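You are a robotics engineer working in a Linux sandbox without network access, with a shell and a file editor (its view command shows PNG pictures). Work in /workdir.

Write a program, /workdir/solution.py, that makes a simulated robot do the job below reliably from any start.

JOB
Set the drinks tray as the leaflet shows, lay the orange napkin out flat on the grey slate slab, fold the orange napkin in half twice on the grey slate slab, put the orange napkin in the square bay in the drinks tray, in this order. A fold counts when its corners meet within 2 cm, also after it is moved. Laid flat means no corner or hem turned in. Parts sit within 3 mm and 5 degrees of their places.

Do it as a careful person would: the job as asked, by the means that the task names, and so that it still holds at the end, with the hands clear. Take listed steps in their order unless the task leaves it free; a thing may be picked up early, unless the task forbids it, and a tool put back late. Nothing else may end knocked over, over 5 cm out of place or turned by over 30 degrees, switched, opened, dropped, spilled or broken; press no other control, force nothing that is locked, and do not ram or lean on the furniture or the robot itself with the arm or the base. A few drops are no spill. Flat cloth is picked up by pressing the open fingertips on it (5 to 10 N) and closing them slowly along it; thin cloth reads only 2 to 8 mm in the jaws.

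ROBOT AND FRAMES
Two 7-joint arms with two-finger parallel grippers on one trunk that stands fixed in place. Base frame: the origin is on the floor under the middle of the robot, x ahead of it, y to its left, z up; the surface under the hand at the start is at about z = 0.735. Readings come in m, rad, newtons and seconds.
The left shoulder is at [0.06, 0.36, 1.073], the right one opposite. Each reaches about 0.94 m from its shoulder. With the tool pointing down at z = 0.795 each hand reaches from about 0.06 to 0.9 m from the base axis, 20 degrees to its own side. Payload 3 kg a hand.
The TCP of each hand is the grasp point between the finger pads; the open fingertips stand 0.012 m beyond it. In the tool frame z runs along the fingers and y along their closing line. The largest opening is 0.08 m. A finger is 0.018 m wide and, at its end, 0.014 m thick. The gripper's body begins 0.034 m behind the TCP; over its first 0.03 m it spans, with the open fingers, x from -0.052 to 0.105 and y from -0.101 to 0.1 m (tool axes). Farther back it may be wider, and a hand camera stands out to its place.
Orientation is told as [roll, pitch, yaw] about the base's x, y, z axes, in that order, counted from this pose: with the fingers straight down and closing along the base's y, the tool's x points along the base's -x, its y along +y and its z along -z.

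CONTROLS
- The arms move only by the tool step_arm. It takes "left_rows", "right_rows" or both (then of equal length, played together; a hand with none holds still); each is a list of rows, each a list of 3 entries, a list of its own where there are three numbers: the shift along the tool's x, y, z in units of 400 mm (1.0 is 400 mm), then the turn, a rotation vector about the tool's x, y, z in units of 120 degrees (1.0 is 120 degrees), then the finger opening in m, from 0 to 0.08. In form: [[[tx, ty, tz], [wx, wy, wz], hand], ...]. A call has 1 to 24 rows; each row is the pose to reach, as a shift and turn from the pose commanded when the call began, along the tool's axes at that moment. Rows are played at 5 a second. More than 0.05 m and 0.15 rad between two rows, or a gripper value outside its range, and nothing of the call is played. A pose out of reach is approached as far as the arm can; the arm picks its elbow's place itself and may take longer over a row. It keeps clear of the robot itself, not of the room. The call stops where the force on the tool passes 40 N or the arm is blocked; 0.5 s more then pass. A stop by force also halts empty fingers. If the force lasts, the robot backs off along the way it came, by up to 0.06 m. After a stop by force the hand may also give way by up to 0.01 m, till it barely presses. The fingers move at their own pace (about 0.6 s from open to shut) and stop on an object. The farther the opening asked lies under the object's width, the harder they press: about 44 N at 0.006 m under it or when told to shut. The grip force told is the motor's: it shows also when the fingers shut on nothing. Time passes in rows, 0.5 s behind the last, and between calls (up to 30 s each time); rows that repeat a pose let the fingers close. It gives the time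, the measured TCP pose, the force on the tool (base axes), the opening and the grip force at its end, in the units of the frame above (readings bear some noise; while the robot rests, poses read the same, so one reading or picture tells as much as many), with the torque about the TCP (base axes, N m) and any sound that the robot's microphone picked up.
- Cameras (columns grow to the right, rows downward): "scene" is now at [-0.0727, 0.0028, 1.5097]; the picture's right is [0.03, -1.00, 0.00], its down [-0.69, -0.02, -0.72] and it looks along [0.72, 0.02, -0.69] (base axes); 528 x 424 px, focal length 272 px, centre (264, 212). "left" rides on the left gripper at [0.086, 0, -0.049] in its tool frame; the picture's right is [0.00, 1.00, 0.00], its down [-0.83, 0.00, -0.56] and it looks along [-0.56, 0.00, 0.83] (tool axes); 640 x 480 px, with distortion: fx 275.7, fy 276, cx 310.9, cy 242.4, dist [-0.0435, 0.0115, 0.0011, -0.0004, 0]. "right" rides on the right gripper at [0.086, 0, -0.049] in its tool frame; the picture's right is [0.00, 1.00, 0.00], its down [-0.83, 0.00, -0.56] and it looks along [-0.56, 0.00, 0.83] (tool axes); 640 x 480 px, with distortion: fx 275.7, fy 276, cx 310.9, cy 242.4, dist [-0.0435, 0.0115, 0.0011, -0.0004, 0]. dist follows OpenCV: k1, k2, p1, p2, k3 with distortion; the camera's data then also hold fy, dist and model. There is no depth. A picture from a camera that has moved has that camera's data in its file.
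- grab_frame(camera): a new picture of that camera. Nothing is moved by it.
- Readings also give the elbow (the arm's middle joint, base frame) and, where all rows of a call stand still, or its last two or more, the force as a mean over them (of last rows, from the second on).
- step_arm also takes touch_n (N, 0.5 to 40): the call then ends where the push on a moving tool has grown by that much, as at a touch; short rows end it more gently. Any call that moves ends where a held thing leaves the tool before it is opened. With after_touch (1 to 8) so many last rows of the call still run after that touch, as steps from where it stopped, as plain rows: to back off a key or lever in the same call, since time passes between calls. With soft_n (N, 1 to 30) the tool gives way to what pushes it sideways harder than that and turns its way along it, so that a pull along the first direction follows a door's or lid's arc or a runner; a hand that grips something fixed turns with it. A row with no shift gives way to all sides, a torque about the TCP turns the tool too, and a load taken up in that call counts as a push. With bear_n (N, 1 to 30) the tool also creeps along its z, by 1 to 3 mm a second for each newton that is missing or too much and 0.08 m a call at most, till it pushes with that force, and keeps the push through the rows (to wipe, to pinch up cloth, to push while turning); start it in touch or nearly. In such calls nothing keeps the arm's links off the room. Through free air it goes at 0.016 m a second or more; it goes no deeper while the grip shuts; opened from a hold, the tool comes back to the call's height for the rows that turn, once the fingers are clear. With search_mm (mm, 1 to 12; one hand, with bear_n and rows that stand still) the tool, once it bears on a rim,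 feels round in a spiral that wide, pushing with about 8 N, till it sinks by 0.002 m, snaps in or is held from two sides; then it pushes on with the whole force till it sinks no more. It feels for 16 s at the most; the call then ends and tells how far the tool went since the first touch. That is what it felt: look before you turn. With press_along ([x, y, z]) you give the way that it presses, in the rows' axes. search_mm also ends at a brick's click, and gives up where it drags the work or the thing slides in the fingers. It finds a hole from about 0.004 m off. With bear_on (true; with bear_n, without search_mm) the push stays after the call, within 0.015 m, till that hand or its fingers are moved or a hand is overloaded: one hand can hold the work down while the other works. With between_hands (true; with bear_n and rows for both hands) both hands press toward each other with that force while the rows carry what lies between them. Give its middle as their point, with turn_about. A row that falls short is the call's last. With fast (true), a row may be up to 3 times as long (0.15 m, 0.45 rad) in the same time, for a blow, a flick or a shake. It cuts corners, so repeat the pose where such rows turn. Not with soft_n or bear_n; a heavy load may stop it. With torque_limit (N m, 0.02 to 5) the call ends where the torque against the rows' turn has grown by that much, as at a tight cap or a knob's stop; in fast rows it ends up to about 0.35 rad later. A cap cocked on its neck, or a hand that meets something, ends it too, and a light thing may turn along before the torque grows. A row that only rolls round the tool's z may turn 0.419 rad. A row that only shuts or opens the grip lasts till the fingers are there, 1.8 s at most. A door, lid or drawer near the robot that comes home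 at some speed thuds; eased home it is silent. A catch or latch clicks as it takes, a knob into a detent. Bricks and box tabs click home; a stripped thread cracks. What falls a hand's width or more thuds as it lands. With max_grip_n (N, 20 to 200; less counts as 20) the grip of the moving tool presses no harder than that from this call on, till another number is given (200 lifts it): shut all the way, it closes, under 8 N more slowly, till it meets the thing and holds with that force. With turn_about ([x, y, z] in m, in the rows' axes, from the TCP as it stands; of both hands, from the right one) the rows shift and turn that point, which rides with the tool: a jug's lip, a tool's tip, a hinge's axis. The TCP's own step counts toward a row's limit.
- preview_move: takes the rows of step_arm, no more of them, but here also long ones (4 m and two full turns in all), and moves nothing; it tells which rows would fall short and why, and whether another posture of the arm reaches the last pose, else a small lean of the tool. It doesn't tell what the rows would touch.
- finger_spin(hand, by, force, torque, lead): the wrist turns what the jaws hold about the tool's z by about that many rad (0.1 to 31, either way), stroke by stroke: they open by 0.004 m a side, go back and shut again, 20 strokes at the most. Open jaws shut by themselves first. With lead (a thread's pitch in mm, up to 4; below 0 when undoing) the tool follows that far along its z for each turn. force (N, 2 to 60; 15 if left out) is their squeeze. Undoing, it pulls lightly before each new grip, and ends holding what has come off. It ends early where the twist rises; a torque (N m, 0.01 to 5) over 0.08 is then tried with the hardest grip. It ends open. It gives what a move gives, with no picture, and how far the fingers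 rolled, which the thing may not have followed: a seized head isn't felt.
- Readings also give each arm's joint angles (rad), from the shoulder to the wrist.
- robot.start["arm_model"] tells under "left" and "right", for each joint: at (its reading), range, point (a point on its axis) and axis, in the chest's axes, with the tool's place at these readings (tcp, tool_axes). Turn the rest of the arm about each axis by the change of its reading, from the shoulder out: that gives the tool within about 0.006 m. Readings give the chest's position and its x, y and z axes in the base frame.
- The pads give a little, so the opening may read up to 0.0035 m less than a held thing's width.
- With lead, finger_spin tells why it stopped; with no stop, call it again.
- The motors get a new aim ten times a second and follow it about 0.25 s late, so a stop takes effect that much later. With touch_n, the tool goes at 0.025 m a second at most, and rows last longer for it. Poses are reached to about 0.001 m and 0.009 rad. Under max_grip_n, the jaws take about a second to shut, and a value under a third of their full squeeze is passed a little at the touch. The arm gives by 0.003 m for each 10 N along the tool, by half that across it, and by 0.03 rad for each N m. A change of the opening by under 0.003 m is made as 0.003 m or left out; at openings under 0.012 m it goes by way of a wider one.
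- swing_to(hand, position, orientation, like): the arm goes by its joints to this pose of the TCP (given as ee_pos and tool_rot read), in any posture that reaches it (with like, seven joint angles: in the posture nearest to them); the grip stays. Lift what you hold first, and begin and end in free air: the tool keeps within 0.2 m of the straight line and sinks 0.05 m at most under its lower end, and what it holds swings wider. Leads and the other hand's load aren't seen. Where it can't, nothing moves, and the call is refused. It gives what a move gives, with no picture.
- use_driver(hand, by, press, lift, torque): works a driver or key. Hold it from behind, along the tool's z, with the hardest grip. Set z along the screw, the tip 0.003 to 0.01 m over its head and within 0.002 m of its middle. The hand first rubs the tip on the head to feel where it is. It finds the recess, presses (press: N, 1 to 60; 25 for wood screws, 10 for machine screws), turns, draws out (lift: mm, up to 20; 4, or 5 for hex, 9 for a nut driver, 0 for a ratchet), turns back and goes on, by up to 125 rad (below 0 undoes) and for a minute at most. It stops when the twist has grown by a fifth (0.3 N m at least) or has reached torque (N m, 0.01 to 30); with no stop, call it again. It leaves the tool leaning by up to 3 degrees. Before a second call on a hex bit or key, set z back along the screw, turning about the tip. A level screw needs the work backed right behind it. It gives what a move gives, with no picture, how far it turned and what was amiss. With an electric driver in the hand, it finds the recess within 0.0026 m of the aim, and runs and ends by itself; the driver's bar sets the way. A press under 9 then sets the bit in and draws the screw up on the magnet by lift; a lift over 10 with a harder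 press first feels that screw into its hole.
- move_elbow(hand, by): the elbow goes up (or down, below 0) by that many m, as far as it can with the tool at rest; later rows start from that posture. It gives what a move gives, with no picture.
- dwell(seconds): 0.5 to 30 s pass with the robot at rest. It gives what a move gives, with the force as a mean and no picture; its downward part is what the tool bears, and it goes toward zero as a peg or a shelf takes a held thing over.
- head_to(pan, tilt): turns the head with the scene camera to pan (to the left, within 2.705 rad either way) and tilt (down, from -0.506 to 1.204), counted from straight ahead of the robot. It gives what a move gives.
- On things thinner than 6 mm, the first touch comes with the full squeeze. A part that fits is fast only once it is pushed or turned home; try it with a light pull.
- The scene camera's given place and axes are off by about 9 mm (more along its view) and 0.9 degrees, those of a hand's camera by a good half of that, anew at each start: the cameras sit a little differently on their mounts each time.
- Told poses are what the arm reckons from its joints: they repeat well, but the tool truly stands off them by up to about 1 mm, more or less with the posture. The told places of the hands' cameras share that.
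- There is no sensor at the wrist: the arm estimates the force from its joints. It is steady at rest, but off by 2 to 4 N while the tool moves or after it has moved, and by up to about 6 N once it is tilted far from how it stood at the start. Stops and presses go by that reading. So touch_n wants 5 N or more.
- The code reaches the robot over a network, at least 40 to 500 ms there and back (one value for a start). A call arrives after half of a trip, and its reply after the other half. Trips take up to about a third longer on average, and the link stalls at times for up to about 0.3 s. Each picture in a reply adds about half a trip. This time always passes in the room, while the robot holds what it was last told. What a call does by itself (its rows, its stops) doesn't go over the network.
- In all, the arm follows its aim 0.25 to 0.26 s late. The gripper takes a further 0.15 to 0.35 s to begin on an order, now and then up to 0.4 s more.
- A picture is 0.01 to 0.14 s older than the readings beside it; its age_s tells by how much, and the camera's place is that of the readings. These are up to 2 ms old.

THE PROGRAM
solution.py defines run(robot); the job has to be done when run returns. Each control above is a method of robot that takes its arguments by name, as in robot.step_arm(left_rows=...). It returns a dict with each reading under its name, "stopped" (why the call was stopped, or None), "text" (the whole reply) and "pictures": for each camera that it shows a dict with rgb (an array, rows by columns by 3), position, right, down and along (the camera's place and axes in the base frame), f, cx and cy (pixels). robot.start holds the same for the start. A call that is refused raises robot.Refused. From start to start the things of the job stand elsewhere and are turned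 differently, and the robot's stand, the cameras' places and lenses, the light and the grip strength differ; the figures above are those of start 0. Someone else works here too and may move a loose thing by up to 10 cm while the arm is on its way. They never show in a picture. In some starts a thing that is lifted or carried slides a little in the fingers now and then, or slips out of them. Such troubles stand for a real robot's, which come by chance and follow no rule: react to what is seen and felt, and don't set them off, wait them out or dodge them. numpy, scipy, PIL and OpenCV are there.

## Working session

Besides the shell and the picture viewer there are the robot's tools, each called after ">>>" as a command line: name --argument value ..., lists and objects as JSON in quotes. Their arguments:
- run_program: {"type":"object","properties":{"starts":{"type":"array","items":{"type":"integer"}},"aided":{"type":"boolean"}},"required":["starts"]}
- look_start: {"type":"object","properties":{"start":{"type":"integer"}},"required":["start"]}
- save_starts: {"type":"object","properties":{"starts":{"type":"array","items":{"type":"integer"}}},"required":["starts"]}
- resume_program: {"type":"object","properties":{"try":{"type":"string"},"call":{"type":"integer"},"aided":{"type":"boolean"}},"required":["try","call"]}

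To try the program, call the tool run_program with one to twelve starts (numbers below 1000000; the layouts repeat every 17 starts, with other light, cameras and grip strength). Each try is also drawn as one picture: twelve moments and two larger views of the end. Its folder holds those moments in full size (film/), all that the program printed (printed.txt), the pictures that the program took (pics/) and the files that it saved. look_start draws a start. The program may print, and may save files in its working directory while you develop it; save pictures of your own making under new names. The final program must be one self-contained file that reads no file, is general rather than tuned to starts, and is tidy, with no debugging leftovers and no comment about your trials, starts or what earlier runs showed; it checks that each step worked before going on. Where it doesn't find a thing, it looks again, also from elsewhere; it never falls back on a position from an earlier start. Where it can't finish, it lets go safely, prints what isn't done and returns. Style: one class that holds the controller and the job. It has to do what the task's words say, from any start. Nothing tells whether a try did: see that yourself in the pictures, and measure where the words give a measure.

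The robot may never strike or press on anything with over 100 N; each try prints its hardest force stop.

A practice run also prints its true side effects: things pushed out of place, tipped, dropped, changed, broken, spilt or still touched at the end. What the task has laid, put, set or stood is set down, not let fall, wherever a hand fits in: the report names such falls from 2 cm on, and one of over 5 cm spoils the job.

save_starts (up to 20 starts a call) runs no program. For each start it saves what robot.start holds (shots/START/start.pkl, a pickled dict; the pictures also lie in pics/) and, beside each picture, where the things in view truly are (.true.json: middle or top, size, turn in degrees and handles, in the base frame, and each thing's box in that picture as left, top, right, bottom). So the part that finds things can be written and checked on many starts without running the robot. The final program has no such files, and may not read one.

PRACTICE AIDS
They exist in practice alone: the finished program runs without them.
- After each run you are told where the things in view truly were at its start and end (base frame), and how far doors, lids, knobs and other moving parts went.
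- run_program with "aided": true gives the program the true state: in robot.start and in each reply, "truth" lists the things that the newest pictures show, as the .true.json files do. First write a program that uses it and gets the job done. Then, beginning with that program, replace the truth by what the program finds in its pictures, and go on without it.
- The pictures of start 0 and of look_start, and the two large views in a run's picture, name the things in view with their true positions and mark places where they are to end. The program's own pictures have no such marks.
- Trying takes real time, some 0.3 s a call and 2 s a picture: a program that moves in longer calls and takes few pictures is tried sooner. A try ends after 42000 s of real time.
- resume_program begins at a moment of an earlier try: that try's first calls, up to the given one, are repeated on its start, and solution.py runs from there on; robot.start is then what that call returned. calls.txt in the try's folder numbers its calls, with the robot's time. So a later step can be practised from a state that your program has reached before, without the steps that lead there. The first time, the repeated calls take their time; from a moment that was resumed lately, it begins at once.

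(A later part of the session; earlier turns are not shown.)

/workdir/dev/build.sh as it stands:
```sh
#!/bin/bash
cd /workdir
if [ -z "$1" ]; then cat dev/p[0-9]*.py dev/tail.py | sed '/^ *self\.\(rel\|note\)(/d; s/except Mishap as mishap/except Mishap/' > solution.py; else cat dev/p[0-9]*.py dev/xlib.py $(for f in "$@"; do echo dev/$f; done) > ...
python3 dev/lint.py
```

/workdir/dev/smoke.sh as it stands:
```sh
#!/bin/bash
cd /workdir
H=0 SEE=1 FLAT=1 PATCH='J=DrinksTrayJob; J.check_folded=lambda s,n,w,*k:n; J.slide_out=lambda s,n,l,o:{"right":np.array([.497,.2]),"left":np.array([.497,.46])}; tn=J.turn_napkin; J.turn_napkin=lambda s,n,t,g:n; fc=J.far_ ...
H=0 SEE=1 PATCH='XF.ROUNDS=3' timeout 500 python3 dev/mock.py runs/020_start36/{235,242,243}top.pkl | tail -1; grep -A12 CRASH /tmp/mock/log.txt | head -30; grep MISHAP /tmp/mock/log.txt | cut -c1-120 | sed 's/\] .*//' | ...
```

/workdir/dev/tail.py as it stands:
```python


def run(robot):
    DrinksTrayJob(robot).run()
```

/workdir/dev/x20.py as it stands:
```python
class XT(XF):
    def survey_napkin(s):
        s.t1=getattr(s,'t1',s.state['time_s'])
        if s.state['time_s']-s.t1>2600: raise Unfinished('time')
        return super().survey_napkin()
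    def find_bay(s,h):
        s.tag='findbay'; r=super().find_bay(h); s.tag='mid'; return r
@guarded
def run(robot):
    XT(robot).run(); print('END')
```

>>> resume_program --try "058_start199" --call 41 --aided true

```text
start 199: the program ran to its end; ended at 118 s after 16 calls; force stops 0; side effects: none; picture: runs/061_start199/film.png
truly, at the start (base frame, m): walnut drinks tray middle [0.757, -0.132, 0.746], turned -91.0 degrees; walnut wine decanter middle [0.906, -0.432, 0.799], turned -146.0 degrees; amber glass stopper middle [0.808, -0.366, 0.754], turned -91.0 degrees; green liqueur glass middle [0.605, -0.034, 0.762], turned -47.0 degrees; green liqueur glass middle [0.536, -0.023, 0.762], turned 109.0 degrees; green liqueur glass middle [0.569, -0.122, 0.762], turned -4.0 degrees; green liqueur glass middle [0.565, -0.214, 0.762], turned 117.0 degrees; green liqueur glass middle [0.606, -0.292, 0.762], turned -87.0 degrees; green liqueur glass middle [0.655, -0.38, 0.762], turned -109.0 degrees; yellow olive pot middle [0.652, -0.459, 0.759], turned -99.0 degrees; yellow pot lid middle [0.569, -0.412, 0.75], turned -89.0 degrees; orange napkin middle [0.728, 0.174, 0.75], its own corners [[0.736, 0.236, 0.736], [0.811, 0.16, 0.736], [0.711, 0.05, 0.759], [0.628, 0.253, 0.736]], 42% lying open; grey slate slab top [0.72, 0.213, 0.735], turned 0.0 degrees; square bay in the drinks tray top [0.759, -0.037, 0.743], turned -91.0 degrees; wooden stopper ring middle [0.808, -0.366, 0.743], turned -91.0 degrees; green roof middle [0.645, 0.497, 0.759], turned -90.0 degrees
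truly, at the end (base frame, m): walnut drinks tray middle [0.757, -0.132, 0.746], turned -91.0 degrees; walnut wine decanter middle [0.801, -0.17, 0.807], turned -157.0 degrees; amber glass stopper middle [0.808, -0.366, 0.754], turned -91.0 degrees; green liqueur glass middle [0.605, -0.034, 0.762], turned -47.0 degrees; green liqueur glass middle [0.536, -0.023, 0.762], turned 109.0 degrees; green liqueur glass middle [0.569, -0.122, 0.762], turned -4.0 degrees; green liqueur glass middle [0.565, -0.214, 0.762], turned 117.0 degrees; green liqueur glass middle [0.606, -0.292, 0.762], turned -87.0 degrees; green liqueur glass middle [0.655, -0.38, 0.762], turned -109.0 degrees; yellow olive pot middle [0.652, -0.459, 0.759], turned -99.0 degrees; yellow pot lid middle [0.569, -0.412, 0.75], turned -89.0 degrees; orange napkin middle [0.728, 0.174, 0.75], its own corners [[0.736, 0.236, 0.736], [0.811, 0.16, 0.736], [0.711, 0.05, 0.759], [0.628, 0.253, 0.736]], 42% lying open; grey slate slab top [0.72, 0.213, 0.735], turned 0.0 degrees; square bay in the drinks tray top [0.759, -0.037, 0.743], turned -91.0 degrees; small round cheese middle [0.58, 0.642, 0.756], turned 120.0 degrees; small round cheese middle [0.58, 0.712, 0.756], turned 50.0 degrees
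```

```bash
cd /workdir; cut -c1-200 runs/061_start199/log.txt | head -40
```

```text
   fit 1 decanter [-0.1 -0.5  0. ] [ 0. -0.  0.] q 0.26 err [-2.3  6.4 19.8]
   fit 1 decanter [ 8.2 -2.2 -1.7] [-2.2  0.6 -0. ] q 0.41 err [ 3.5  5.4 18.1]
   fit 1 decanter [13.  -3.4 -6.5] [-5.7  1.5 -0.3] q 0.38 err [ 4.4  5.2 13. ]
   fit 1 decanter [10.8 -2.9 -8.4] [ 1.2 -0.3 -0. ] q 0.36 err [10.   3.7 11.4]
SLID 1 decanter [-1.3015 10.8903 20.5076] [-0.8  0.7 -0.2]
EASIEST 1 decanter [ 0.8012 -0.1683  0.744 ] 0.1 [ -5.  17. 149.]
   fit 2 decanter [0.2 0.3 0. ] [0. 0. 0.] q 0.80 err [-0.2  0.5  0.2]
   fit 2 decanter [-0.1  0.   0.4] [ 0.1 -0.  -0. ] q 0.78 err [-0.3  0.1  0.5]
   fit 2 decanter [ 5.  -2.8 -0.3] [-4.8  2.7 -0.3] q 0.63 err [-0.7  0.4 -0.5]
   fit 2 decanter [ 5.2 -3.1  1.1] [-2.9  1.7 -0.1] q 0.47 err [ 1.6 -1.   1.1]
   tray 2 [ 0.5 -0.3 -1.3] [0.93]
  !right [ 0.4 -0.3  5.8] 106.3 80.9 [0.8014, -0.1679, 0.8764] [-0.082, 0.295, 2.588] [0.2, 0.1, -1.5] 0.028 44.6 stopped in row 8 (right hand): the force on the tool changed by as muc []
 put True [0.6 1.4 1. ] 109.1 83.2 [0.8006, -0.1677, 0.916] [-0.08, 0.295, 2.599] [1.2, -0.1, 0.3] 0.035 0.0  []
   fit 3 decanter [-1.  -0.6  0. ] [0. 0. 0.] q 0.87 err [-0.3  0.8  1. ]
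CONFIRM True
SWING right True [ 0.38 -0.56  1.03] True [-0.59 -0.48  0.03  2.66  0.02  0.95 -0.79] [ 0.  0. -0.] None
```

>>> resume_program --try "058_start200" --call 191 --aided true

```text
start 200: the program ran to its end; ended at 521 s after 27 calls; force stops 0; side effects: none; picture: runs/062_start200/film.png
truly, at the start (base frame, m): walnut drinks tray middle [0.799, -0.103, 0.746], turned 92.0 degrees; walnut wine decanter middle [0.841, -0.406, 0.799], turned 28.0 degrees; amber glass stopper middle [0.753, -0.501, 0.753], turned 50.0 degrees; green liqueur glass middle [0.538, -0.016, 0.762], turned -107.0 degrees; green liqueur glass middle [0.645, -0.248, 0.762], turned 76.0 degrees; green liqueur glass middle [0.616, 0.008, 0.762], turned -79.0 degrees; green liqueur glass middle [0.645, -0.137, 0.762], turned 66.0 degrees; green liqueur glass middle [0.723, -0.357, 0.762], turned -143.0 degrees; green liqueur glass middle [0.614, -0.384, 0.762], turned 167.0 degrees; yellow olive pot middle [0.558, -0.459, 0.759], turned -83.0 degrees; yellow pot lid middle [0.526, -0.315, 0.75], turned -26.0 degrees; orange napkin middle [0.731, 0.203, 0.749], its own corners [[0.772, 0.239, 0.736], [0.773, 0.151, 0.753], [0.736, 0.153, 0.74], [0.659, 0.297, 0.737]], 36% lying open; grey slate slab top [0.72, 0.213, 0.735], turned 0.0 degrees; square bay in the drinks tray top [0.802, -0.198, 0.743], turned 92.0 degrees; wooden stopper ring middle [0.738, -0.442, 0.743], turned -90.0 degrees
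truly, at the end (base frame, m): walnut drinks tray middle [0.799, -0.103, 0.746], turned 92.0 degrees; walnut wine decanter middle [0.751, -0.068, 0.807], turned 51.0 degrees; amber glass stopper middle [0.752, -0.069, 0.876], turned 42.0 degrees; green liqueur glass middle [0.538, -0.016, 0.762], turned -107.0 degrees; green liqueur glass middle [0.645, -0.248, 0.762], turned 76.0 degrees; green liqueur glass middle [0.858, 0.061, 0.77], turned 16.0 degrees; green liqueur glass middle [0.559, -0.154, 0.762], turned 90.0 degrees; green liqueur glass middle [0.723, -0.357, 0.762], turned -143.0 degrees; green liqueur glass middle [0.614, -0.384, 0.762], turned 167.0 degrees; yellow olive pot middle [0.847, -0.065, 0.767], turned -131.0 degrees; yellow pot lid middle [0.847, -0.064, 0.799], turned 8.0 degrees; orange napkin middle [0.731, 0.203, 0.749], its own corners [[0.772, 0.239, 0.736], [0.773, 0.151, 0.753], [0.736, 0.153, 0.74], [0.659, 0.297, 0.737]], 36% lying open; grey slate slab top [0.72, 0.213, 0.735], turned 0.0 degrees; square bay in the drinks tray top [0.802, -0.198, 0.743], turned 92.0 degrees; small round cheese middle [0.58, 0.642, 0.756], turned 120.0 degrees; small round cheese middle [0.58, 0.712, 0.756], turned 50.0 degrees
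```

```bash
cd /workdir; cut -c1-180 runs/062_start200/log.txt | head -50
```

```text
   fit 1 glass [ 0.1  0.5 -0. ] [0. 0. 0.] q 0.41 err [ 5.5  0.6 -1. ]
   fit 1 glass [-5.8  0.7  0.2] [ 8.2 -1.  -0.6] q 0.56 err [ 3.6  0.3 -1.1]
   fit 1 glass [-8.2  1.   2.6] [ 5.5 -0.6 -0.3] q 0.48 err [-0.2  0.7  1.4]
   fit 1 glass [-8.4  1.   5.2] [-3.5  0.4 -0.1] q 0.44 err [-4.7  1.3  4.1]
   tray 1 [ 1.7 -0.6  2. ] [0.93]
  !left [ 1.  -0.3 15.6] 451.4 392.6 [0.8608, 0.0607, 0.8043] [-0.007, -0.479, -0.108] [0.0, 0.4, -0.4] 0.0374 25.6 stopped in row 6 (left hand): the force on the tool changed by a
  !left [-2.1 -1.  -3. ] 468.8 425.1 [0.8587, 0.0597, 0.8013] [-0.005, -0.485, -0.089] [0.7, 0.9, 6.2] 0.0361 22.5  []
   fit 2 glass [ 0.   0.5 -0. ] [-0. -0. -0.] q 0.41 err [6.1 1.4 2.4]
   fit 2 glass [-4.4  0.4  0. ] [ 5.5 -0.5 -0.3] q 0.48 err [4.2 1.  2.3]
   fit 2 glass [-11.1   1.   -1.1] [11.  -1.  -1.1] q 0.41 err [0.2 1.4 0.7]
   fit 2 glass [-12.9   1.2  -1.3] [ 8.9 -0.8 -0.7] q 0.51 err [-2.6  1.7  0.7]
   fit 3 glass [ 0.1  0.5 -0. ] [-0.  0. -0.] q 0.33 err [5.7 1.4 2.2]
   fit 3 glass [-7.5  0.8 -0.7] [ 6.8 -0.8 -0.4] q 0.46 err [1.4 1.3 1.3]
   fit 3 glass [-11.5   1.3  -0.8] [13.1 -1.5 -1.6] q 0.47 err [0.4 1.4 0.7]
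   fit 3 glass [-8.5  1.   0. ] [ 4.4 -0.5 -0.2] q 0.35 err [-0.7  1.5  2.1]
   tray 3 [-0.3  0.2 -1.7] [0.84]
  !left [ 0.4 -0.5 18.8] 483.4 454.0 [0.8598, 0.0606, 0.8011] [-0.002, -0.491, -0.11] [-1.0, 0.0, 0.6] 0.036 22.7 stopped in row 4 (left hand): the force on the tool changed by as 
  !left [ 1.8 -3.9 -4. ] 500.7 487.7 [0.8616, 0.0567, 0.7971] [-0.005, -0.492, -0.115] [3.8, 3.8, 9.0] 0.0349 24.6  []
   fit 4 glass [-0.1 -0.5  0. ] [0. 0. 0.] q 0.45 err [ 7.  -0.7  2.4]
   fit 4 glass [-6.9  0.8 -0.3] [ 4.8 -0.6 -0.2] q 0.47 err [2.4 0.3 2. ]
   fit 4 glass [-10.8   1.3  -0.9] [14.1 -1.7 -1.7] q 0.70 err [3.  0.3 0.7]
   fit 4 glass [-11.    1.3  -0.9] [14.2 -1.7 -1.8] q 0.72 err [2.9 0.3 0.6]
SLID 4 glass [10.1798 -0.     -4.4048] [2.9 0.3 0.6]
   fit 5 glass [-0.  -0.2  0. ] [0. 0. 0.] q 0.50 err [ 2.1 -0.5  1.2]
   fit 5 glass [-2.2  0.2 -0.5] [ 1.6 -0.2 -0. ] q 0.73 err [ 0.7 -0.2  0.7]
   fit 5 glass [-1.7  0.2  0.3] [-2.7  0.3 -0. ] q 0.59 err [-0.8  0.   1.5]
   fit 5 glass [-1.4  0.2  0.2] [-2.6  0.3 -0. ] q 0.43 err [-0.5 -0.   1.4]
SLID 5 glass [ 1.9749 -0.     -1.0771] [ 0.7 -0.2  0.7]
   tray 5 [ 0.8 -0.4  2.4] [0.72]
  !left [ 0.1 -0.3  6. ] 508.4 499.1 [0.8614, 0.0605, 0.7872] [0.0, -0.759, -0.115] [0.4, -1.2, 1.1] 0.0349 24.3 stopped in row 7 (left hand): the force on the tool changed by as m
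 put True [1.2 0.  1.4] 511.1 502.2 [0.8606, 0.0603, 0.8266] [0.0, -0.768, -0.116] [-0.9, -0.7, -2.2] 0.0448 0.1  []
   fit 6 glass [ 0.5 -0.1  0. ] [0. 0. 0.] q 0.79 err [ 1.7 -0.   1.4]
CONFIRM True
SWING left True [0.38 0.56 1.03] True [-0.59 -0.48  0.03  2.66  0.02  0.95 -0.8 ] [ 0. -0. -0.] None
```

```bash
cd /workdir; dev/build.sh xp.py xf.py x20.py; dev/smoke.sh 2>/dev/null | head; dev/build.sh; grep -n "dbg\|self.note(\|self.rel(" solution.py; python3 -c "import ast;ast.parse(open('solution.py').read())"; mkdir -p dev/bak063; cp dev/p[0-9]*.py dev/tail.py dev/bak063/; cp solution.py dev/final063.py; wc -l solution.py
```

```text
ok 91 calls 320 s
ok 983 calls 2616 s
     16 MISHAP the hands do not get hold of the napkin's hem ['f', 'fold', 'take_hem'
     50 MISHAP the napkin's hem does not lie along the table's edge ['slide_out'
2121 solution.py
```

>>> run_program --starts '[202,203,204,205,206,207,208,209,210,211,212,213]'

```text
start 202: the program ran to its end; ended at 1050 s after 454 calls; force stops 0; side effects: none; picture: runs/063_start202/film.png
truly, at the start (base frame, m): walnut drinks tray middle [0.781, -0.096, 0.746], turned -87.0 degrees; walnut wine decanter middle [0.86, -0.349, 0.799], turned -13.0 degrees; amber glass stopper middle [0.753, -0.334, 0.754], turned -82.0 degrees; green liqueur glass middle [0.55, 0.077, 0.762], turned 142.0 degrees; green liqueur glass middle [0.624, -0.284, 0.762], turned 11.0 degrees; green liqueur glass middle [0.561, -0.024, 0.762], turned -105.0 degrees; green liqueur glass middle [0.577, -0.103, 0.762], turned 87.0 degrees; green liqueur glass middle [0.558, -0.167, 0.762], turned -171.0 degrees; green liqueur glass middle [0.555, -0.288, 0.762], turned -122.0 degrees; yellow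 olive pot middle [0.666, -0.362, 0.759], turned -89.0 degrees; yellow pot lid middle [0.569, -0.383, 0.75], turned 128.0 degrees; orange napkin middle [0.693, 0.332, 0.75], its own corners [[0.708, 0.388, 0.736], [0.747, 0.304, 0.738], [0.74, 0.32, 0.769], [0.608, 0.416, 0.736]], 32% lying open; grey slate slab top [0.72, 0.313, 0.735], turned 0.0 degrees; square bay in the drinks tray top [0.776, -0.001, 0.743], turned -87.0 degrees; brass acorn cap middle [0.785, 0.515, 0.747], turned -90.0 degrees; brass acorn cap middle [0.84, 0.515, 0.747], turned -90.0 degrees
truly, at the end (base frame, m): walnut drinks tray middle [0.781, -0.096, 0.746], turned -87.0 degrees; walnut wine decanter middle [0.829, -0.129, 0.807], turned 10.0 degrees; amber glass stopper middle [0.829, -0.129, 0.875], turned -12.0 degrees; green liqueur glass middle [0.724, -0.262, 0.77], turned 113.0 degrees; green liqueur glass middle [0.85, -0.198, 0.77], turned 34.0 degrees; green liqueur glass middle [0.786, -0.203, 0.77], turned -97.0 degrees; green liqueur glass middle [0.852, -0.254, 0.77], turned 108.0 degrees; green liqueur glass middle [0.788, -0.258, 0.77], turned -171.0 degrees; green liqueur glass middle [0.721, -0.205, 0.77], turned -129.0 degrees; yellow olive pot middle [0.732, -0.134, 0.767], turned -127.0 degrees; yellow pot lid middle [0.732, -0.135, 0.799], turned 120.0 degrees; orange napkin middle [0.768, -0.007, 0.746], its own corners [[0.712, -0.07, 0.75], [0.703, -0.072, 0.744], [0.702, -0.067, 0.744], [0.706, -0.069, 0.75]], 25% lying open; grey slate slab top [0.72, 0.313, 0.735], turned 0.0 degrees; square bay in the drinks tray top [0.776, -0.001, 0.743], turned -87.0 degrees; small round cheese middle [0.58, 0.742, 0.756], turned 120.0 degrees; green roof middle [0.645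, 0.597, 0.759], turned -90.0 degrees

start 203: the program ran to its end; ended at 1134 s after 507 calls; force stops 0; side effects: none; picture: runs/063_start203/film.png
truly, at the start (base frame, m): walnut drinks tray middle [0.787, -0.064, 0.746], turned -86.0 degrees; walnut wine decanter middle [0.815, -0.323, 0.799], turned -10.0 degrees; amber glass stopper middle [0.85, -0.394, 0.753], turned 45.0 degrees; green liqueur glass middle [0.595, 0.117, 0.762], turned -90.0 degrees; green liqueur glass middle [0.606, 0.052, 0.762], turned 85.0 degrees; green liqueur glass middle [0.618, -0.01, 0.762], turned 125.0 degrees; green liqueur glass middle [0.583, -0.085, 0.762], turned -84.0 degrees; green liqueur glass middle [0.624, -0.2, 0.762], turned 56.0 degrees; green liqueur glass middle [0.56, -0.296, 0.762], turned -47.0 degrees; yellow olive pot middle [0.662, -0.349, 0.759], turned -81.0 degrees; yellow pot lid middle [0.577, -0.382, 0.75], turned -60.0 degrees; orange napkin middle [0.665, 0.297, 0.751], its own corners [[0.682, 0.332, 0.736], [0.73, 0.276, 0.747], [0.708, 0.279, 0.769], [0.584, 0.379, 0.736]], 30% lying open; grey slate slab top [0.72, 0.313, 0.735], turned 0.0 degrees; square bay in the drinks tray top [0.781, 0.031, 0.743], turned -86.0 degrees; wooden stopper ring middle [0.738, -0.342, 0.743], turned -90.0 degrees; green roof middle [0.645, 0.597, 0.759], turned -90.0 degrees
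truly, at the end (base frame, m): walnut drinks tray middle [0.787, -0.064, 0.746], turned -86.0 degrees; walnut wine decanter middle [0.836, -0.097, 0.807], turned 7.0 degrees; amber glass stopper middle [0.835, -0.097, 0.875], turned 60.0 degrees; green liqueur glass middle [0.797, -0.226, 0.77], turned -120.0 degrees; green liqueur glass middle [0.794, -0.169, 0.77], turned 34.0 degrees; green liqueur glass middle [0.861, -0.221, 0.77], turned 141.0 degrees; green liqueur glass middle [0.73, -0.174, 0.77], turned -92.0 degrees; green liqueur glass middle [0.857, -0.166, 0.77], turned 26.0 degrees; green liqueur glass middle [0.733, -0.23, 0.77], turned -48.0 degrees; yellow olive pot middle [0.74, -0.103, 0.767], turned -59.0 degrees; yellow pot lid middle [0.74, -0.104, 0.799], turned -60.0 degrees; orange napkin middle [0.772, 0.026, 0.746], its own corners [[0.703, -0.032, 0.748], [0.71, -0.041, 0.744], [0.717, -0.038, 0.752], [0.71, -0.036, 0.748]], 27% lying open; grey slate slab top [0.72, 0.313, 0.735], turned 0.0 degrees; square bay in the drinks tray top [0.781, 0.031, 0.743], turned -86.0 degrees; small round cheese middle [0.58, 0.742, 0.756], turned 120.0 degrees; green roof middle [0.645, 0.597, 0.759], turned -90.0 degrees

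start 204: the program ran to its end; ended at 1799 s after 776 calls; force stops 0; side effects: none; picture: runs/063_start204/film.png
truly, at the start (base frame, m): walnut drinks tray middle [0.782, -0.018, 0.746], turned 80.0 degrees; walnut wine decanter middle [0.858, -0.311, 0.799], turned -165.0 degrees; amber glass stopper middle [0.745, -0.262, 0.753], turned -100.0 degrees; green liqueur glass middle [0.532, -0.031, 0.762], turned 97.0 degrees; green liqueur glass middle [0.566, 0.134, 0.762], turned 172.0 degrees; green liqueur glass middle [0.595, -0.088, 0.762], turned -99.0 degrees; green liqueur glass middle [0.598, -0.011, 0.762], turned 92.0 degrees; green liqueur glass middle [0.544, -0.296, 0.762], turned -6.0 degrees; green liqueur glass middle [0.606, -0.21, 0.762], turned -73.0 degrees; yellow olive pot middle [0.63, -0.286, 0.759], turned 2.0 degrees; yellow pot lid middle [0.574, -0.374, 0.75], turned -114.0 degrees; orange napkin middle [0.7, 0.343, 0.751], its own corners [[0.73, 0.403, 0.736], [0.717, 0.276, 0.736], [0.732, 0.311, 0.766], [0.619, 0.429, 0.736]], 31% lying open; grey slate slab top [0.72, 0.313, 0.735], turned 0.0 degrees; square bay in the drinks tray top [0.765, -0.111, 0.743], turned 80.0 degrees; wooden stopper ring middle [0.738, -0.342, 0.743], turned -90.0 degrees; brass acorn cap middle [0.785, 0.515, 0.747], turned -90.0 degrees
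truly, at the end (base frame, m): walnut drinks tray middle [0.782, -0.018, 0.746], turned 80.0 degrees; walnut wine decanter middle [0.743, 0.026, 0.807], turned 175.0 degrees; amber glass stopper middle [0.743, 0.026, 0.875], turned -87.0 degrees; green liqueur glass middle [0.81, 0.142, 0.77], turned 118.0 degrees; green liqueur glass middle [0.747, 0.152, 0.77], turned 77.0 degrees; green liqueur glass middle [0.871, 0.131, 0.77], turned -128.0 degrees; green liqueur glass middle [0.8, 0.087, 0.77], turned 122.0 degrees; green liqueur glass middle [0.736, 0.098, 0.77], turned -4.0 degrees; green liqueur glass middle [0.862, 0.076, 0.77], turned -110.0 degrees; yellow olive pot middle [0.837, 0.009, 0.767], turned -65.0 degrees; yellow pot lid middle [0.837, 0.01, 0.799], turned 171.0 degrees; orange napkin middle [0.756, -0.111, 0.746], its own corners [[0.683, -0.163, 0.744], [0.683, -0.163, 0.745], [0.682, -0.16, 0.747], [0.686, -0.161, 0.748]], 26% lying open; grey slate slab top [0.72, 0.313, 0.735], turned 0.0 degrees; square bay in the drinks tray top [0.765, -0.111, 0.743], turned 80.0 degrees; small round cheese middle [0.58, 0.742, 0.756], turned 120.0 degrees; green roof middle [0.645, 0.597, 0.759], turned -90.0 degrees

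start 205: the program ran to its end; ended at 1172 s after 508 calls; force stops 0; side effects: none; picture: runs/063_start205/film.png
truly, at the start (base frame, m): walnut drinks tray middle [0.784, -0.059, 0.746], turned -89.0 degrees; walnut wine decanter middle [0.973, -0.33, 0.799], turned -107.0 degrees; amber glass stopper middle [0.834, -0.371, 0.754], turned -84.0 degrees; green liqueur glass middle [0.594, 0.109, 0.762], turned 97.0 degrees; green liqueur glass middle [0.589, 0.049, 0.762], turned -99.0 degrees; green liqueur glass middle [0.61, -0.146, 0.762], turned -162.0 degrees; green liqueur glass middle [0.573, -0.317, 0.762], turned 8.0 degrees; green liqueur glass middle [0.806, -0.31, 0.762], turned 171.0 degrees; green liqueur glass middle [0.562, -0.227, 0.762], turned -165.0 degrees; yellow olive pot middle [0.56, -0.058, 0.759], turned 144.0 degrees; yellow pot lid middle [0.657, -0.32, 0.75], turned -22.0 degrees; orange napkin middle [0.666, 0.261, 0.752], its own corners [[0.658, 0.32, 0.736], [0.726, 0.219, 0.736], [0.704, 0.271, 0.776], [0.581, 0.305, 0.735]], 28% lying open; square bay in the drinks tray top [0.782, 0.036, 0.743], turned -89.0 degrees
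truly, at the end (base frame, m): walnut drinks tray middle [0.784, -0.059, 0.746], turned -89.0 degrees; walnut wine decanter middle [0.831, -0.094, 0.807], turned -115.0 degrees; amber glass stopper middle [0.831, -0.093, 0.875], turned 164.0 degrees; green liqueur glass middle [0.785, -0.165, 0.77], turned 75.0 degrees; green liqueur glass middle [0.786, -0.221, 0.77], turned -129.0 degrees; green liqueur glass middle [0.85, -0.22, 0.77], turned -169.0 degrees; green liqueur glass middle [0.721, -0.166, 0.77], turned -44.0 degrees; green liqueur glass middle [0.849, -0.164, 0.77], turned 171.0 degrees; green liqueur glass middle [0.722, -0.222, 0.77], turned -172.0 degrees; yellow olive pot middle [0.734, -0.095, 0.767], turned 106.0 degrees; yellow pot lid middle [0.734, -0.095, 0.799], turned 10.0 degrees; orange napkin middle [0.774, 0.031, 0.746], its own corners [[0.714, -0.023, 0.745], [0.718, -0.028, 0.744], [0.749, -0.022, 0.75], [0.712, -0.036, 0.758]], 25% lying open; grey slate slab top [0.72, 0.313, 0.735], turned 0.0 degrees; square bay in the drinks tray top [0.782, 0.036, 0.743], turned -89.0 degrees; small round cheese middle [0.58, 0.742, 0.756], turned 120.0 degrees; green roof middle [0.645, 0.597, 0.759], turned -90.0 degrees

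start 206: the program ran to its end; ended at 1297 s after 523 calls; force stops 0; side effects: none; picture: runs/063_start206/film.png
truly, at the start (base frame, m): walnut drinks tray middle [0.768, -0.121, 0.746], turned 89.0 degrees; walnut wine decanter middle [0.834, -0.383, 0.799], turned -37.0 degrees; amber glass stopper middle [0.655, -0.351, 0.753], turned 99.0 degrees; green liqueur glass middle [0.524, -0.009, 0.762], turned -158.0 degrees; green liqueur glass middle [0.607, -0.051, 0.762], turned -98.0 degrees; green liqueur glass middle [0.612, -0.175, 0.762], turned 101.0 degrees; green liqueur glass middle [0.569, 0.068, 0.762], turned -89.0 degrees; green liqueur glass middle [0.612, -0.257, 0.762], turned -163.0 degrees; green liqueur glass middle [0.525, -0.321, 0.762], turned -138.0 degrees; yellow olive pot middle [0.654, -0.425, 0.759], turned -81.0 degrees; yellow pot lid middle [0.567, -0.409, 0.75], turned -79.0 degrees; orange napkin middle [0.711, 0.222, 0.752], its own corners [[0.747, 0.256, 0.736], [0.753, 0.17, 0.764], [0.749, 0.187, 0.766], [0.68, 0.33, 0.736]], 30% lying open; grey slate slab top [0.72, 0.263, 0.735], turned 0.0 degrees; square bay in the drinks tray top [0.766, -0.216, 0.743], turned 89.0 degrees; brass acorn cap middle [0.785, 0.465, 0.747], turned -90.0 degrees; wooden stopper ring middle [0.738, -0.392, 0.743], turned -90.0 degrees
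truly, at the end (base frame, m): walnut drinks tray middle [0.772, -0.112, 0.746], turned 88.0 degrees; walnut wine decanter middle [0.727, -0.075, 0.807], turned -12.0 degrees; amber glass stopper middle [0.727, -0.076, 0.875], turned 85.0 degrees; green liqueur glass middle [0.712, -0.003, 0.77], turned -150.0 degrees; green liqueur glass middle [0.841, 0.047, 0.77], turned -164.0 degrees; green liqueur glass middle [0.777, 0.05, 0.77], turned 146.0 degrees; green liqueur glass middle [0.776, -0.006, 0.77], turned -98.0 degrees; green liqueur glass middle [0.839, -0.009, 0.77], turned 175.0 degrees; green liqueur glass middle [0.713, 0.053, 0.77], turned -73.0 degrees; yellow olive pot middle [0.822, -0.079, 0.767], turned -60.0 degrees; yellow pot lid middle [0.822, -0.079, 0.799], turned -57.0 degrees; orange napkin middle [0.762, -0.211, 0.746], its own corners [[0.699, -0.268, 0.751], [0.694, -0.271, 0.744], [0.691, -0.267, 0.75], [0.692, -0.268, 0.751]], 26% lying open; grey slate slab top [0.72, 0.263, 0.735], turned 0.0 degrees; square bay in the drinks tray top [0.768, -0.207, 0.743], turned 88.0 degrees; small round cheese middle [0.58, 0.692, 0.756], turned 120.0 degrees; green roof middle [0.645, 0.547, 0.759], turned -90.0 degrees

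start 207: the program ran to its end; ended at 1182 s after 516 calls; force stops 0; side effects: none; picture: runs/063_start207/film.png
truly, at the start (base frame, m): walnut drinks tray middle [0.796, -0.043, 0.746], turned -87.0 degrees; walnut wine decanter middle [0.932, -0.327, 0.799], turned 167.0 degrees; amber glass stopper middle [0.736, -0.292, 0.754], turned -81.0 degrees; green liqueur glass middle [0.637, 0.107, 0.762], turned -52.0 degrees; green liqueur glass middle [0.574, -0.005, 0.762], turned -92.0 degrees; green liqueur glass middle [0.61, -0.161, 0.762], turned 88.0 degrees; green liqueur glass middle [0.629, -0.069, 0.762], turned -168.0 degrees; green liqueur glass middle [0.54, -0.11, 0.762], turned 18.0 degrees; green liqueur glass middle [0.652, -0.307, 0.762], turned -118.0 degrees; yellow olive pot middle [0.819, -0.303, 0.759], turned 5.0 degrees; yellow pot lid middle [0.563, -0.26, 0.75], turned -92.0 degrees; orange napkin middle [0.712, 0.366, 0.751], its own corners [[0.708, 0.426, 0.736], [0.778, 0.365, 0.736], [0.714, 0.301, 0.736], [0.622, 0.434, 0.736]], 33% lying open; grey slate slab top [0.72, 0.313, 0.735], turned 0.0 degrees; square bay in the drinks tray top [0.791, 0.052, 0.743], turned -87.0 degrees; wooden stopper ring middle [0.736, -0.292, 0.743], turned -81.0 degrees
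truly, at the end (base frame, m): walnut drinks tray middle [0.796, -0.043, 0.746], turned -86.0 degrees; walnut wine decanter middle [0.844, -0.076, 0.807], turned 161.0 degrees; amber glass stopper middle [0.845, -0.076, 0.875], turned -51.0 degrees; green liqueur glass middle [0.87, -0.202, 0.77], turned -69.0 degrees; green liqueur glass middle [0.738, -0.154, 0.77], turned -129.0 degrees; green liqueur glass middle [0.806, -0.206, 0.77], turned 43.0 degrees; green liqueur glass middle [0.802, -0.15, 0.77], turned -160.0 degrees; green liqueur glass middle [0.742, -0.21, 0.77], turned -6.0 degrees; green liqueur glass middle [0.866, -0.146, 0.77], turned -110.0 degrees; yellow olive pot middle [0.748, -0.083, 0.767], turned -18.0 degrees; yellow pot lid middle [0.749, -0.083, 0.799], turned -145.0 degrees; orange napkin middle [0.788, 0.045, 0.746], its own corners [[0.726, -0.019, 0.748], [0.73, -0.02, 0.748], [0.731, -0.02, 0.749], [0.723, -0.019, 0.749]], 26% lying open; grey slate slab top [0.72, 0.313, 0.735], turned 0.0 degrees; square bay in the drinks tray top [0.79, 0.052, 0.743], turned -86.0 degrees; small round cheese middle [0.58, 0.742, 0.756], turned 120.0 degrees; green roof middle [0.645, 0.597, 0.759], turned -90.0 degrees

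start 208: the program ran to its end; ended at 1947 s after 762 calls; force stops 0; side effects: none; picture: runs/063_start208/film.png
truly, at the start (base frame, m): walnut drinks tray middle [0.787, -0.091, 0.746], turned -95.0 degrees; walnut wine decanter middle [0.877, -0.354, 0.799], turned -11.0 degrees; amber glass stopper middle [0.614, -0.13, 0.753], turned 113.0 degrees; green liqueur glass middle [0.559, 0.097, 0.762], turned -105.0 degrees; green liqueur glass middle [0.621, 0.028, 0.762], turned 128.0 degrees; green liqueur glass middle [0.628, -0.059, 0.762], turned 58.0 degrees; green liqueur glass middle [0.547, -0.119, 0.762], turned 57.0 degrees; green liqueur glass middle [0.622, -0.281, 0.762], turned 0.0 degrees; green liqueur glass middle [0.628, -0.203, 0.762], turned -123.0 degrees; yellow olive pot middle [0.668, -0.357, 0.759], turned -78.0 degrees; yellow pot lid middle [0.577, -0.367, 0.75], turned 25.0 degrees; orange napkin middle [0.728, 0.286, 0.75], its own corners [[0.766, 0.341, 0.736], [0.786, 0.238, 0.736], [0.677, 0.166, 0.736], [0.679, 0.39, 0.737]], 40% lying open; grey slate slab top [0.72, 0.313, 0.735], turned 0.0 degrees; square bay in the drinks tray top [0.795, 0.003, 0.743], turned -95.0 degrees; green roof middle [0.645, 0.597, 0.759], turned -90.0 degrees; wooden stopper ring middle [0.738, -0.342, 0.743], turned -90.0 degrees
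truly, at the end (base frame, m): walnut drinks tray middle [0.787, -0.091, 0.746], turned -95.0 degrees; walnut wine decanter middle [0.83, -0.131, 0.807], turned -25.0 degrees; amber glass stopper middle [0.835, -0.135, 0.882], turned -129.0 degrees; green liqueur glass middle [0.715, -0.192, 0.77], turned -158.0 degrees; green liqueur glass middle [0.775, -0.252, 0.77], turned 92.0 degrees; green liqueur glass middle [0.778, -0.197, 0.77], turned 13.0 degrees; green liqueur glass middle [0.71, -0.248, 0.77], turned 34.0 degrees; green liqueur glass middle [0.838, -0.258, 0.77], turned 8.0 degrees; green liqueur glass middle [0.843, -0.202, 0.77], turned -115.0 degrees; yellow olive pot middle [0.735, -0.123, 0.767], turned -108.0 degrees; yellow pot lid middle [0.735, -0.123, 0.799], turned 47.0 degrees; orange napkin middle [0.784, 0.0, 0.746], its own corners [[0.713, -0.057, 0.75], [0.716, -0.058, 0.746], [0.718, -0.057, 0.752], [0.716, -0.052, 0.748]], 27% lying open; grey slate slab top [0.72, 0.313, 0.735], turned 0.0 degrees; square bay in the drinks tray top [0.795, 0.003, 0.743], turned -95.0 degrees; small round cheese middle [0.58, 0.742, 0.756], turned 120.0 degrees; green roof middle [0.645, 0.597, 0.759], turned -90.0 degrees

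start 209: the program ran to its end; ended at 1482 s after 593 calls; force stops 0; side effects: none; picture: runs/063_start209/film.png
truly, at the start (base frame, m): walnut drinks tray middle [0.797, 0.003, 0.746], turned 90.0 degrees; walnut wine decanter middle [0.843, -0.369, 0.799], turned 52.0 degrees; amber glass stopper middle [0.926, -0.279, 0.753], turned -37.0 degrees; green liqueur glass middle [0.557, 0.003, 0.762], turned -32.0 degrees; green liqueur glass middle [0.633, 0.037, 0.762], turned 76.0 degrees; green liqueur glass middle [0.766, -0.281, 0.762], turned 75.0 degrees; green liqueur glass middle [0.621, -0.059, 0.762], turned 174.0 degrees; green liqueur glass middle [0.601, -0.139, 0.762], turned -96.0 degrees; green liqueur glass middle [0.623, -0.248, 0.762], turned -113.0 degrees; yellow olive pot middle [0.664, -0.352, 0.759], turned -106.0 degrees; yellow pot lid middle [0.571, -0.369, 0.75], turned -63.0 degrees; orange napkin middle [0.715, 0.344, 0.754], its own corners [[0.753, 0.38, 0.736], [0.753, 0.28, 0.75], [0.736, 0.302, 0.783], [0.684, 0.44, 0.738]], 25% lying open; grey slate slab top [0.72, 0.313, 0.735], turned 0.0 degrees; square bay in the drinks tray top [0.798, -0.092, 0.743], turned 90.0 degrees; brass acorn cap middle [0.785, 0.515, 0.747], turned -90.0 degrees; green roof middle [0.645, 0.597, 0.759], turned -90.0 degrees
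truly, at the end (base frame, m): walnut drinks tray middle [0.797, 0.003, 0.746], turned 90.0 degrees; walnut wine decanter middle [0.752, 0.039, 0.807], turned 82.0 degrees; amber glass stopper middle [0.751, 0.04, 0.875], turned -37.0 degrees; green liqueur glass middle [0.797, 0.165, 0.77], turned -1.0 degrees; green liqueur glass middle [0.86, 0.166, 0.77], turned 46.0 degrees; green liqueur glass middle [0.732, 0.109, 0.77], turned 90.0 degrees; green liqueur glass middle [0.796, 0.11, 0.77], turned 144.0 degrees; green liqueur glass middle [0.86, 0.109, 0.77], turned -118.0 degrees; green liqueur glass middle [0.732, 0.164, 0.77], turned -112.0 degrees; yellow olive pot middle [0.847, 0.04, 0.767], turned -77.0 degrees; yellow pot lid middle [0.846, 0.039, 0.799], turned -154.0 degrees; orange napkin middle [0.79, -0.094, 0.746], its own corners [[0.722, -0.155, 0.749], [0.727, -0.154, 0.749], [0.728, -0.155, 0.751], [0.727, -0.155, 0.744]], 27% lying open; grey slate slab top [0.72, 0.313, 0.735], turned 0.0 degrees; square bay in the drinks tray top [0.798, -0.092, 0.743], turned 90.0 degrees; small round cheese middle [0.58, 0.742, 0.756], turned 120.0 degrees; green roof middle [0.645, 0.597, 0.759], turned -90.0 degrees

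start 210: the program ran to its end; ended at 1360 s after 552 calls; force stops 0; side effects: none; picture: runs/063_start210/film.png
truly, at the start (base frame, m): walnut drinks tray middle [0.784, 0.026, 0.746], turned 84.0 degrees; walnut wine decanter middle [0.866, -0.254, 0.799], turned -49.0 degrees; amber glass stopper middle [0.676, -0.226, 0.754], turned -113.0 degrees; green liqueur glass middle [0.597, 0.161, 0.762], turned -55.0 degrees; green liqueur glass middle [0.536, 0.058, 0.762], turned -69.0 degrees; green liqueur glass middle [0.607, 0.055, 0.762], turned 174.0 degrees; green liqueur glass middle [0.568, -0.043, 0.762], turned 148.0 degrees; green liqueur glass middle [0.613, -0.131, 0.762], turned -89.0 degrees; green liqueur glass middle [0.587, -0.191, 0.762], turned -71.0 degrees; yellow olive pot middle [0.658, -0.309, 0.759], turned -86.0 degrees; yellow pot lid middle [0.573, -0.287, 0.75], turned -155.0 degrees; orange napkin middle [0.657, 0.37, 0.75], its own corners [[0.692, 0.431, 0.736], [0.697, 0.324, 0.75], [0.679, 0.343, 0.788], [0.585, 0.461, 0.736]], 33% lying open; grey slate slab top [0.72, 0.363, 0.735], turned 0.0 degrees; square bay in the drinks tray top [0.774, -0.069, 0.743], turned 84.0 degrees; wooden stopper ring middle [0.676, -0.226, 0.743], turned -113.0 degrees; leaflet middle [1.035, -0.05, 0.868], turned -93.0 degrees
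truly, at the end (base frame, m): walnut drinks tray middle [0.784, 0.026, 0.746], turned 84.0 degrees; walnut wine decanter middle [0.743, 0.067, 0.807], turned -42.0 degrees; amber glass stopper middle [0.743, 0.067, 0.877], turned -76.0 degrees; green liqueur glass middle [0.86, 0.124, 0.77], turned -79.0 degrees; green liqueur glass middle [0.739, 0.194, 0.77], turned -54.0 degrees; green liqueur glass middle [0.796, 0.131, 0.77], turned -179.0 degrees; green liqueur glass middle [0.733, 0.138, 0.77], turned -146.0 degrees; green liqueur glass middle [0.867, 0.179, 0.77], turned -73.0 degrees; green liqueur glass middle [0.803, 0.186, 0.77], turned -37.0 degrees; yellow olive pot middle [0.838, 0.055, 0.767], turned -94.0 degrees; yellow pot lid middle [0.837, 0.055, 0.799], turned -178.0 degrees; orange napkin middle [0.767, -0.073, 0.746], its own corners [[0.688, -0.114, 0.747], [0.691, -0.127, 0.744], [0.694, -0.12, 0.753], [0.691, -0.117, 0.747]], 27% lying open; grey slate slab top [0.72, 0.363, 0.735], turned 0.0 degrees; square bay in the drinks tray top [0.774, -0.069, 0.743], turned 84.0 degrees; green roof middle [0.645, 0.647, 0.759], turned -90.0 degrees; small round cheese middle [0.58, 0.792, 0.756], turned 120.0 degrees

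start 211: the program ran to its end; ended at 989 s after 455 calls; force stops 0; side effects: none; picture: runs/063_start211/film.png
truly, at the start (base frame, m): walnut drinks tray middle [0.796, -0.062, 0.746], turned -95.0 degrees; walnut wine decanter middle [0.809, -0.423, 0.799], turned 0.0 degrees; amber glass stopper middle [0.839, -0.353, 0.753], turned 96.0 degrees; green liqueur glass middle [0.626, -0.166, 0.762], turned 102.0 degrees; green liqueur glass middle [0.645, -0.313, 0.762], turned 56.0 degrees; green liqueur glass middle [0.619, 0.042, 0.762], turned -50.0 degrees; green liqueur glass middle [0.562, -0.064, 0.762], turned 146.0 degrees; green liqueur glass middle [0.558, -0.181, 0.762], turned -93.0 degrees; green liqueur glass middle [0.556, -0.262, 0.762], turned 139.0 degrees; yellow olive pot middle [0.721, -0.313, 0.759], turned -95.0 degrees; yellow pot lid middle [0.602, -0.403, 0.75], turned 170.0 degrees; orange napkin middle [0.685, 0.235, 0.756], its own corners [[0.687, 0.289, 0.736], [0.732, 0.204, 0.742], [0.737, 0.234, 0.766], [0.595, 0.302, 0.736]], 26% lying open; square bay in the drinks tray top [0.805, 0.033, 0.743], turned -95.0 degrees; wooden stopper ring middle [0.738, -0.392, 0.743], turned -90.0 degrees; brass acorn cap middle [0.785, 0.465, 0.747], turned -90.0 degrees; green roof middle [0.645, 0.547, 0.759], turned -90.0 degrees
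truly, at the end (base frame, m): walnut drinks tray middle [0.796, -0.062, 0.746], turned -95.0 degrees; walnut wine decanter middle [0.84, -0.101, 0.807], turned 24.0 degrees; amber glass stopper middle [0.841, -0.102, 0.874], turned 111.0 degrees; green liqueur glass middle [0.846, -0.229, 0.77], turned 102.0 degrees; green liqueur glass middle [0.85, -0.174, 0.77], turned 34.0 degrees; green liqueur glass middle [0.786, -0.168, 0.77], turned -96.0 degrees; green liqueur glass middle [0.781, -0.224, 0.77], turned 115.0 degrees; green liqueur glass middle [0.722, -0.162, 0.77], turned -120.0 degrees; green liqueur glass middle [0.718, -0.218, 0.77], turned 133.0 degrees; yellow olive pot middle [0.743, -0.094, 0.767], turned -95.0 degrees; yellow pot lid middle [0.743, -0.093, 0.799], turned 163.0 degrees; orange napkin middle [0.797, 0.029, 0.746], its own corners [[0.732, -0.026, 0.751], [0.728, -0.028, 0.745], [0.723, -0.023, 0.745], [0.724, -0.022, 0.75]], 27% lying open; grey slate slab top [0.72, 0.263, 0.735], turned 0.0 degrees; square bay in the drinks tray top [0.805, 0.033, 0.743], turned -95.0 degrees; small round cheese middle [0.58, 0.692, 0.756], turned 120.0 degrees; green roof middle [0.645, 0.547, 0.759], turned -90.0 degrees

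start 212: the program ran to its end; ended at 1644 s after 674 calls; force stops 0; side effects: none; picture: runs/063_start212/film.png
truly, at the start (base frame, m): walnut drinks tray middle [0.793, 0.004, 0.746], turned -88.0 degrees; walnut wine decanter middle [0.907, -0.344, 0.799], turned 169.0 degrees; amber glass stopper middle [0.617, -0.217, 0.753], turned -92.0 degrees; green liqueur glass middle [0.596, 0.097, 0.762], turned -56.0 degrees; green liqueur glass middle [0.628, -0.077, 0.762], turned 160.0 degrees; green liqueur glass middle [0.526, 0.054, 0.762], turned 71.0 degrees; green liqueur glass middle [0.555, -0.261, 0.762], turned -85.0 degrees; green liqueur glass middle [0.55, -0.09, 0.762], turned 7.0 degrees; green liqueur glass middle [0.602, 0.004, 0.762], turned -50.0 degrees; yellow olive pot middle [0.771, -0.268, 0.759], turned -87.0 degrees; yellow pot lid middle [0.692, -0.273, 0.75], turned 161.0 degrees; orange napkin middle [0.647, 0.312, 0.752], its own corners [[0.67, 0.363, 0.736], [0.694, 0.277, 0.736], [0.654, 0.297, 0.772], [0.587, 0.408, 0.736]], 33% lying open; grey slate slab top [0.72, 0.313, 0.735], turned 0.0 degrees; square bay in the drinks tray top [0.789, 0.099, 0.743], turned -88.0 degrees; wooden stopper ring middle [0.738, -0.342, 0.743], turned -90.0 degrees; brass acorn cap middle [0.785, 0.515, 0.747], turned -90.0 degrees
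truly, at the end (base frame, m): walnut drinks tray middle [0.793, 0.004, 0.746], turned -88.0 degrees; walnut wine decanter middle [0.841, -0.03, 0.807], turned -176.0 degrees; amber glass stopper middle [0.841, -0.031, 0.874], turned 6.0 degrees; green liqueur glass middle [0.863, -0.154, 0.77], turned -20.0 degrees; green liqueur glass middle [0.86, -0.1, 0.77], turned 170.0 degrees; green liqueur glass middle [0.733, -0.104, 0.77], turned 24.0 degrees; green liqueur glass middle [0.799, -0.157, 0.77], turned -85.0 degrees; green liqueur glass middle [0.735, -0.16, 0.77], turned 115.0 degrees; green liqueur glass middle [0.798, -0.102, 0.77], turned -97.0 degrees; yellow olive pot middle [0.744, -0.034, 0.767], turned -95.0 degrees; yellow pot lid middle [0.744, -0.034, 0.799], turned 161.0 degrees; orange napkin middle [0.783, 0.094, 0.747], its own corners [[0.713, 0.037, 0.744], [0.721, 0.029, 0.746], [0.718, 0.039, 0.75], [0.716, 0.035, 0.749]], 27% lying open; grey slate slab top [0.72, 0.313, 0.735], turned 0.0 degrees; square bay in the drinks tray top [0.789, 0.099, 0.743], turned -88.0 degrees; small round cheese middle [0.58, 0.742, 0.756], turned 120.0 degrees; green roof middle [0.645, 0.597, 0.759], turned -90.0 degrees

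start 213: the program ran to its end; ended at 1346 s after 558 calls; force stops 0; side effects: none; picture: runs/063_start213/film.png
truly, at the start (base frame, m): walnut drinks tray middle [0.803, -0.017, 0.746], turned 87.0 degrees; walnut wine decanter middle [0.884, -0.361, 0.799], turned -11.0 degrees; amber glass stopper middle [0.697, -0.4, 0.753], turned -45.0 degrees; green liqueur glass middle [0.561, 0.101, 0.762], turned -4.0 degrees; green liqueur glass middle [0.64, 0.024, 0.762], turned -141.0 degrees; green liqueur glass middle [0.56, -0.046, 0.762], turned -86.0 degrees; green liqueur glass middle [0.599, -0.128, 0.762], turned 152.0 degrees; green liqueur glass middle [0.615, -0.254, 0.762], turned 70.0 degrees; green liqueur glass middle [0.554, -0.198, 0.762], turned -175.0 degrees; yellow olive pot middle [0.65, -0.333, 0.759], turned -87.0 degrees; yellow pot lid middle [0.566, -0.366, 0.75], turned 29.0 degrees; orange napkin middle [0.692, 0.366, 0.75], its own corners [[0.723, 0.416, 0.736], [0.732, 0.325, 0.748], [0.63, 0.233, 0.736], [0.643, 0.466, 0.736]], 40% lying open; grey slate slab top [0.72, 0.313, 0.735], turned 0.0 degrees; square bay in the drinks tray top [0.798, -0.112, 0.743], turned 87.0 degrees; wooden stopper ring middle [0.738, -0.342, 0.743], turned -90.0 degrees; brass acorn cap middle [0.785, 0.515, 0.747], turned -90.0 degrees
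truly, at the end (base frame, m): walnut drinks tray middle [0.803, -0.017, 0.746], turned 87.0 degrees; walnut wine decanter middle [0.759, 0.021, 0.807], turned -25.0 degrees; amber glass stopper middle [0.759, 0.021, 0.875], turned -98.0 degrees; green liqueur glass middle [0.809, 0.089, 0.77], turned -26.0 degrees; green liqueur glass middle [0.873, 0.084, 0.77], turned 145.0 degrees; green liqueur glass middle [0.812, 0.146, 0.77], turned -57.0 degrees; green liqueur glass middle [0.877, 0.142, 0.77], turned -162.0 degrees; green liqueur glass middle [0.745, 0.093, 0.77], turned 123.0 degrees; green liqueur glass middle [0.748, 0.149, 0.77], turned -137.0 degrees; yellow olive pot middle [0.854, 0.015, 0.767], turned -169.0 degrees; yellow pot lid middle [0.854, 0.015, 0.799], turned -31.0 degrees; orange napkin middle [0.789, -0.116, 0.746], its own corners [[0.713, -0.166, 0.744], [0.715, -0.172, 0.744], [0.72, -0.166, 0.748], [0.718, -0.163, 0.746]], 27% lying open; grey slate slab top [0.72, 0.313, 0.735], turned 0.0 degrees; square bay in the drinks tray top [0.797, -0.112, 0.743], turned 87.0 degrees; small round cheese middle [0.58, 0.742, 0.756], turned 120.0 degrees; green roof middle [0.645, 0.597, 0.759], turned -90.0 degrees
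```

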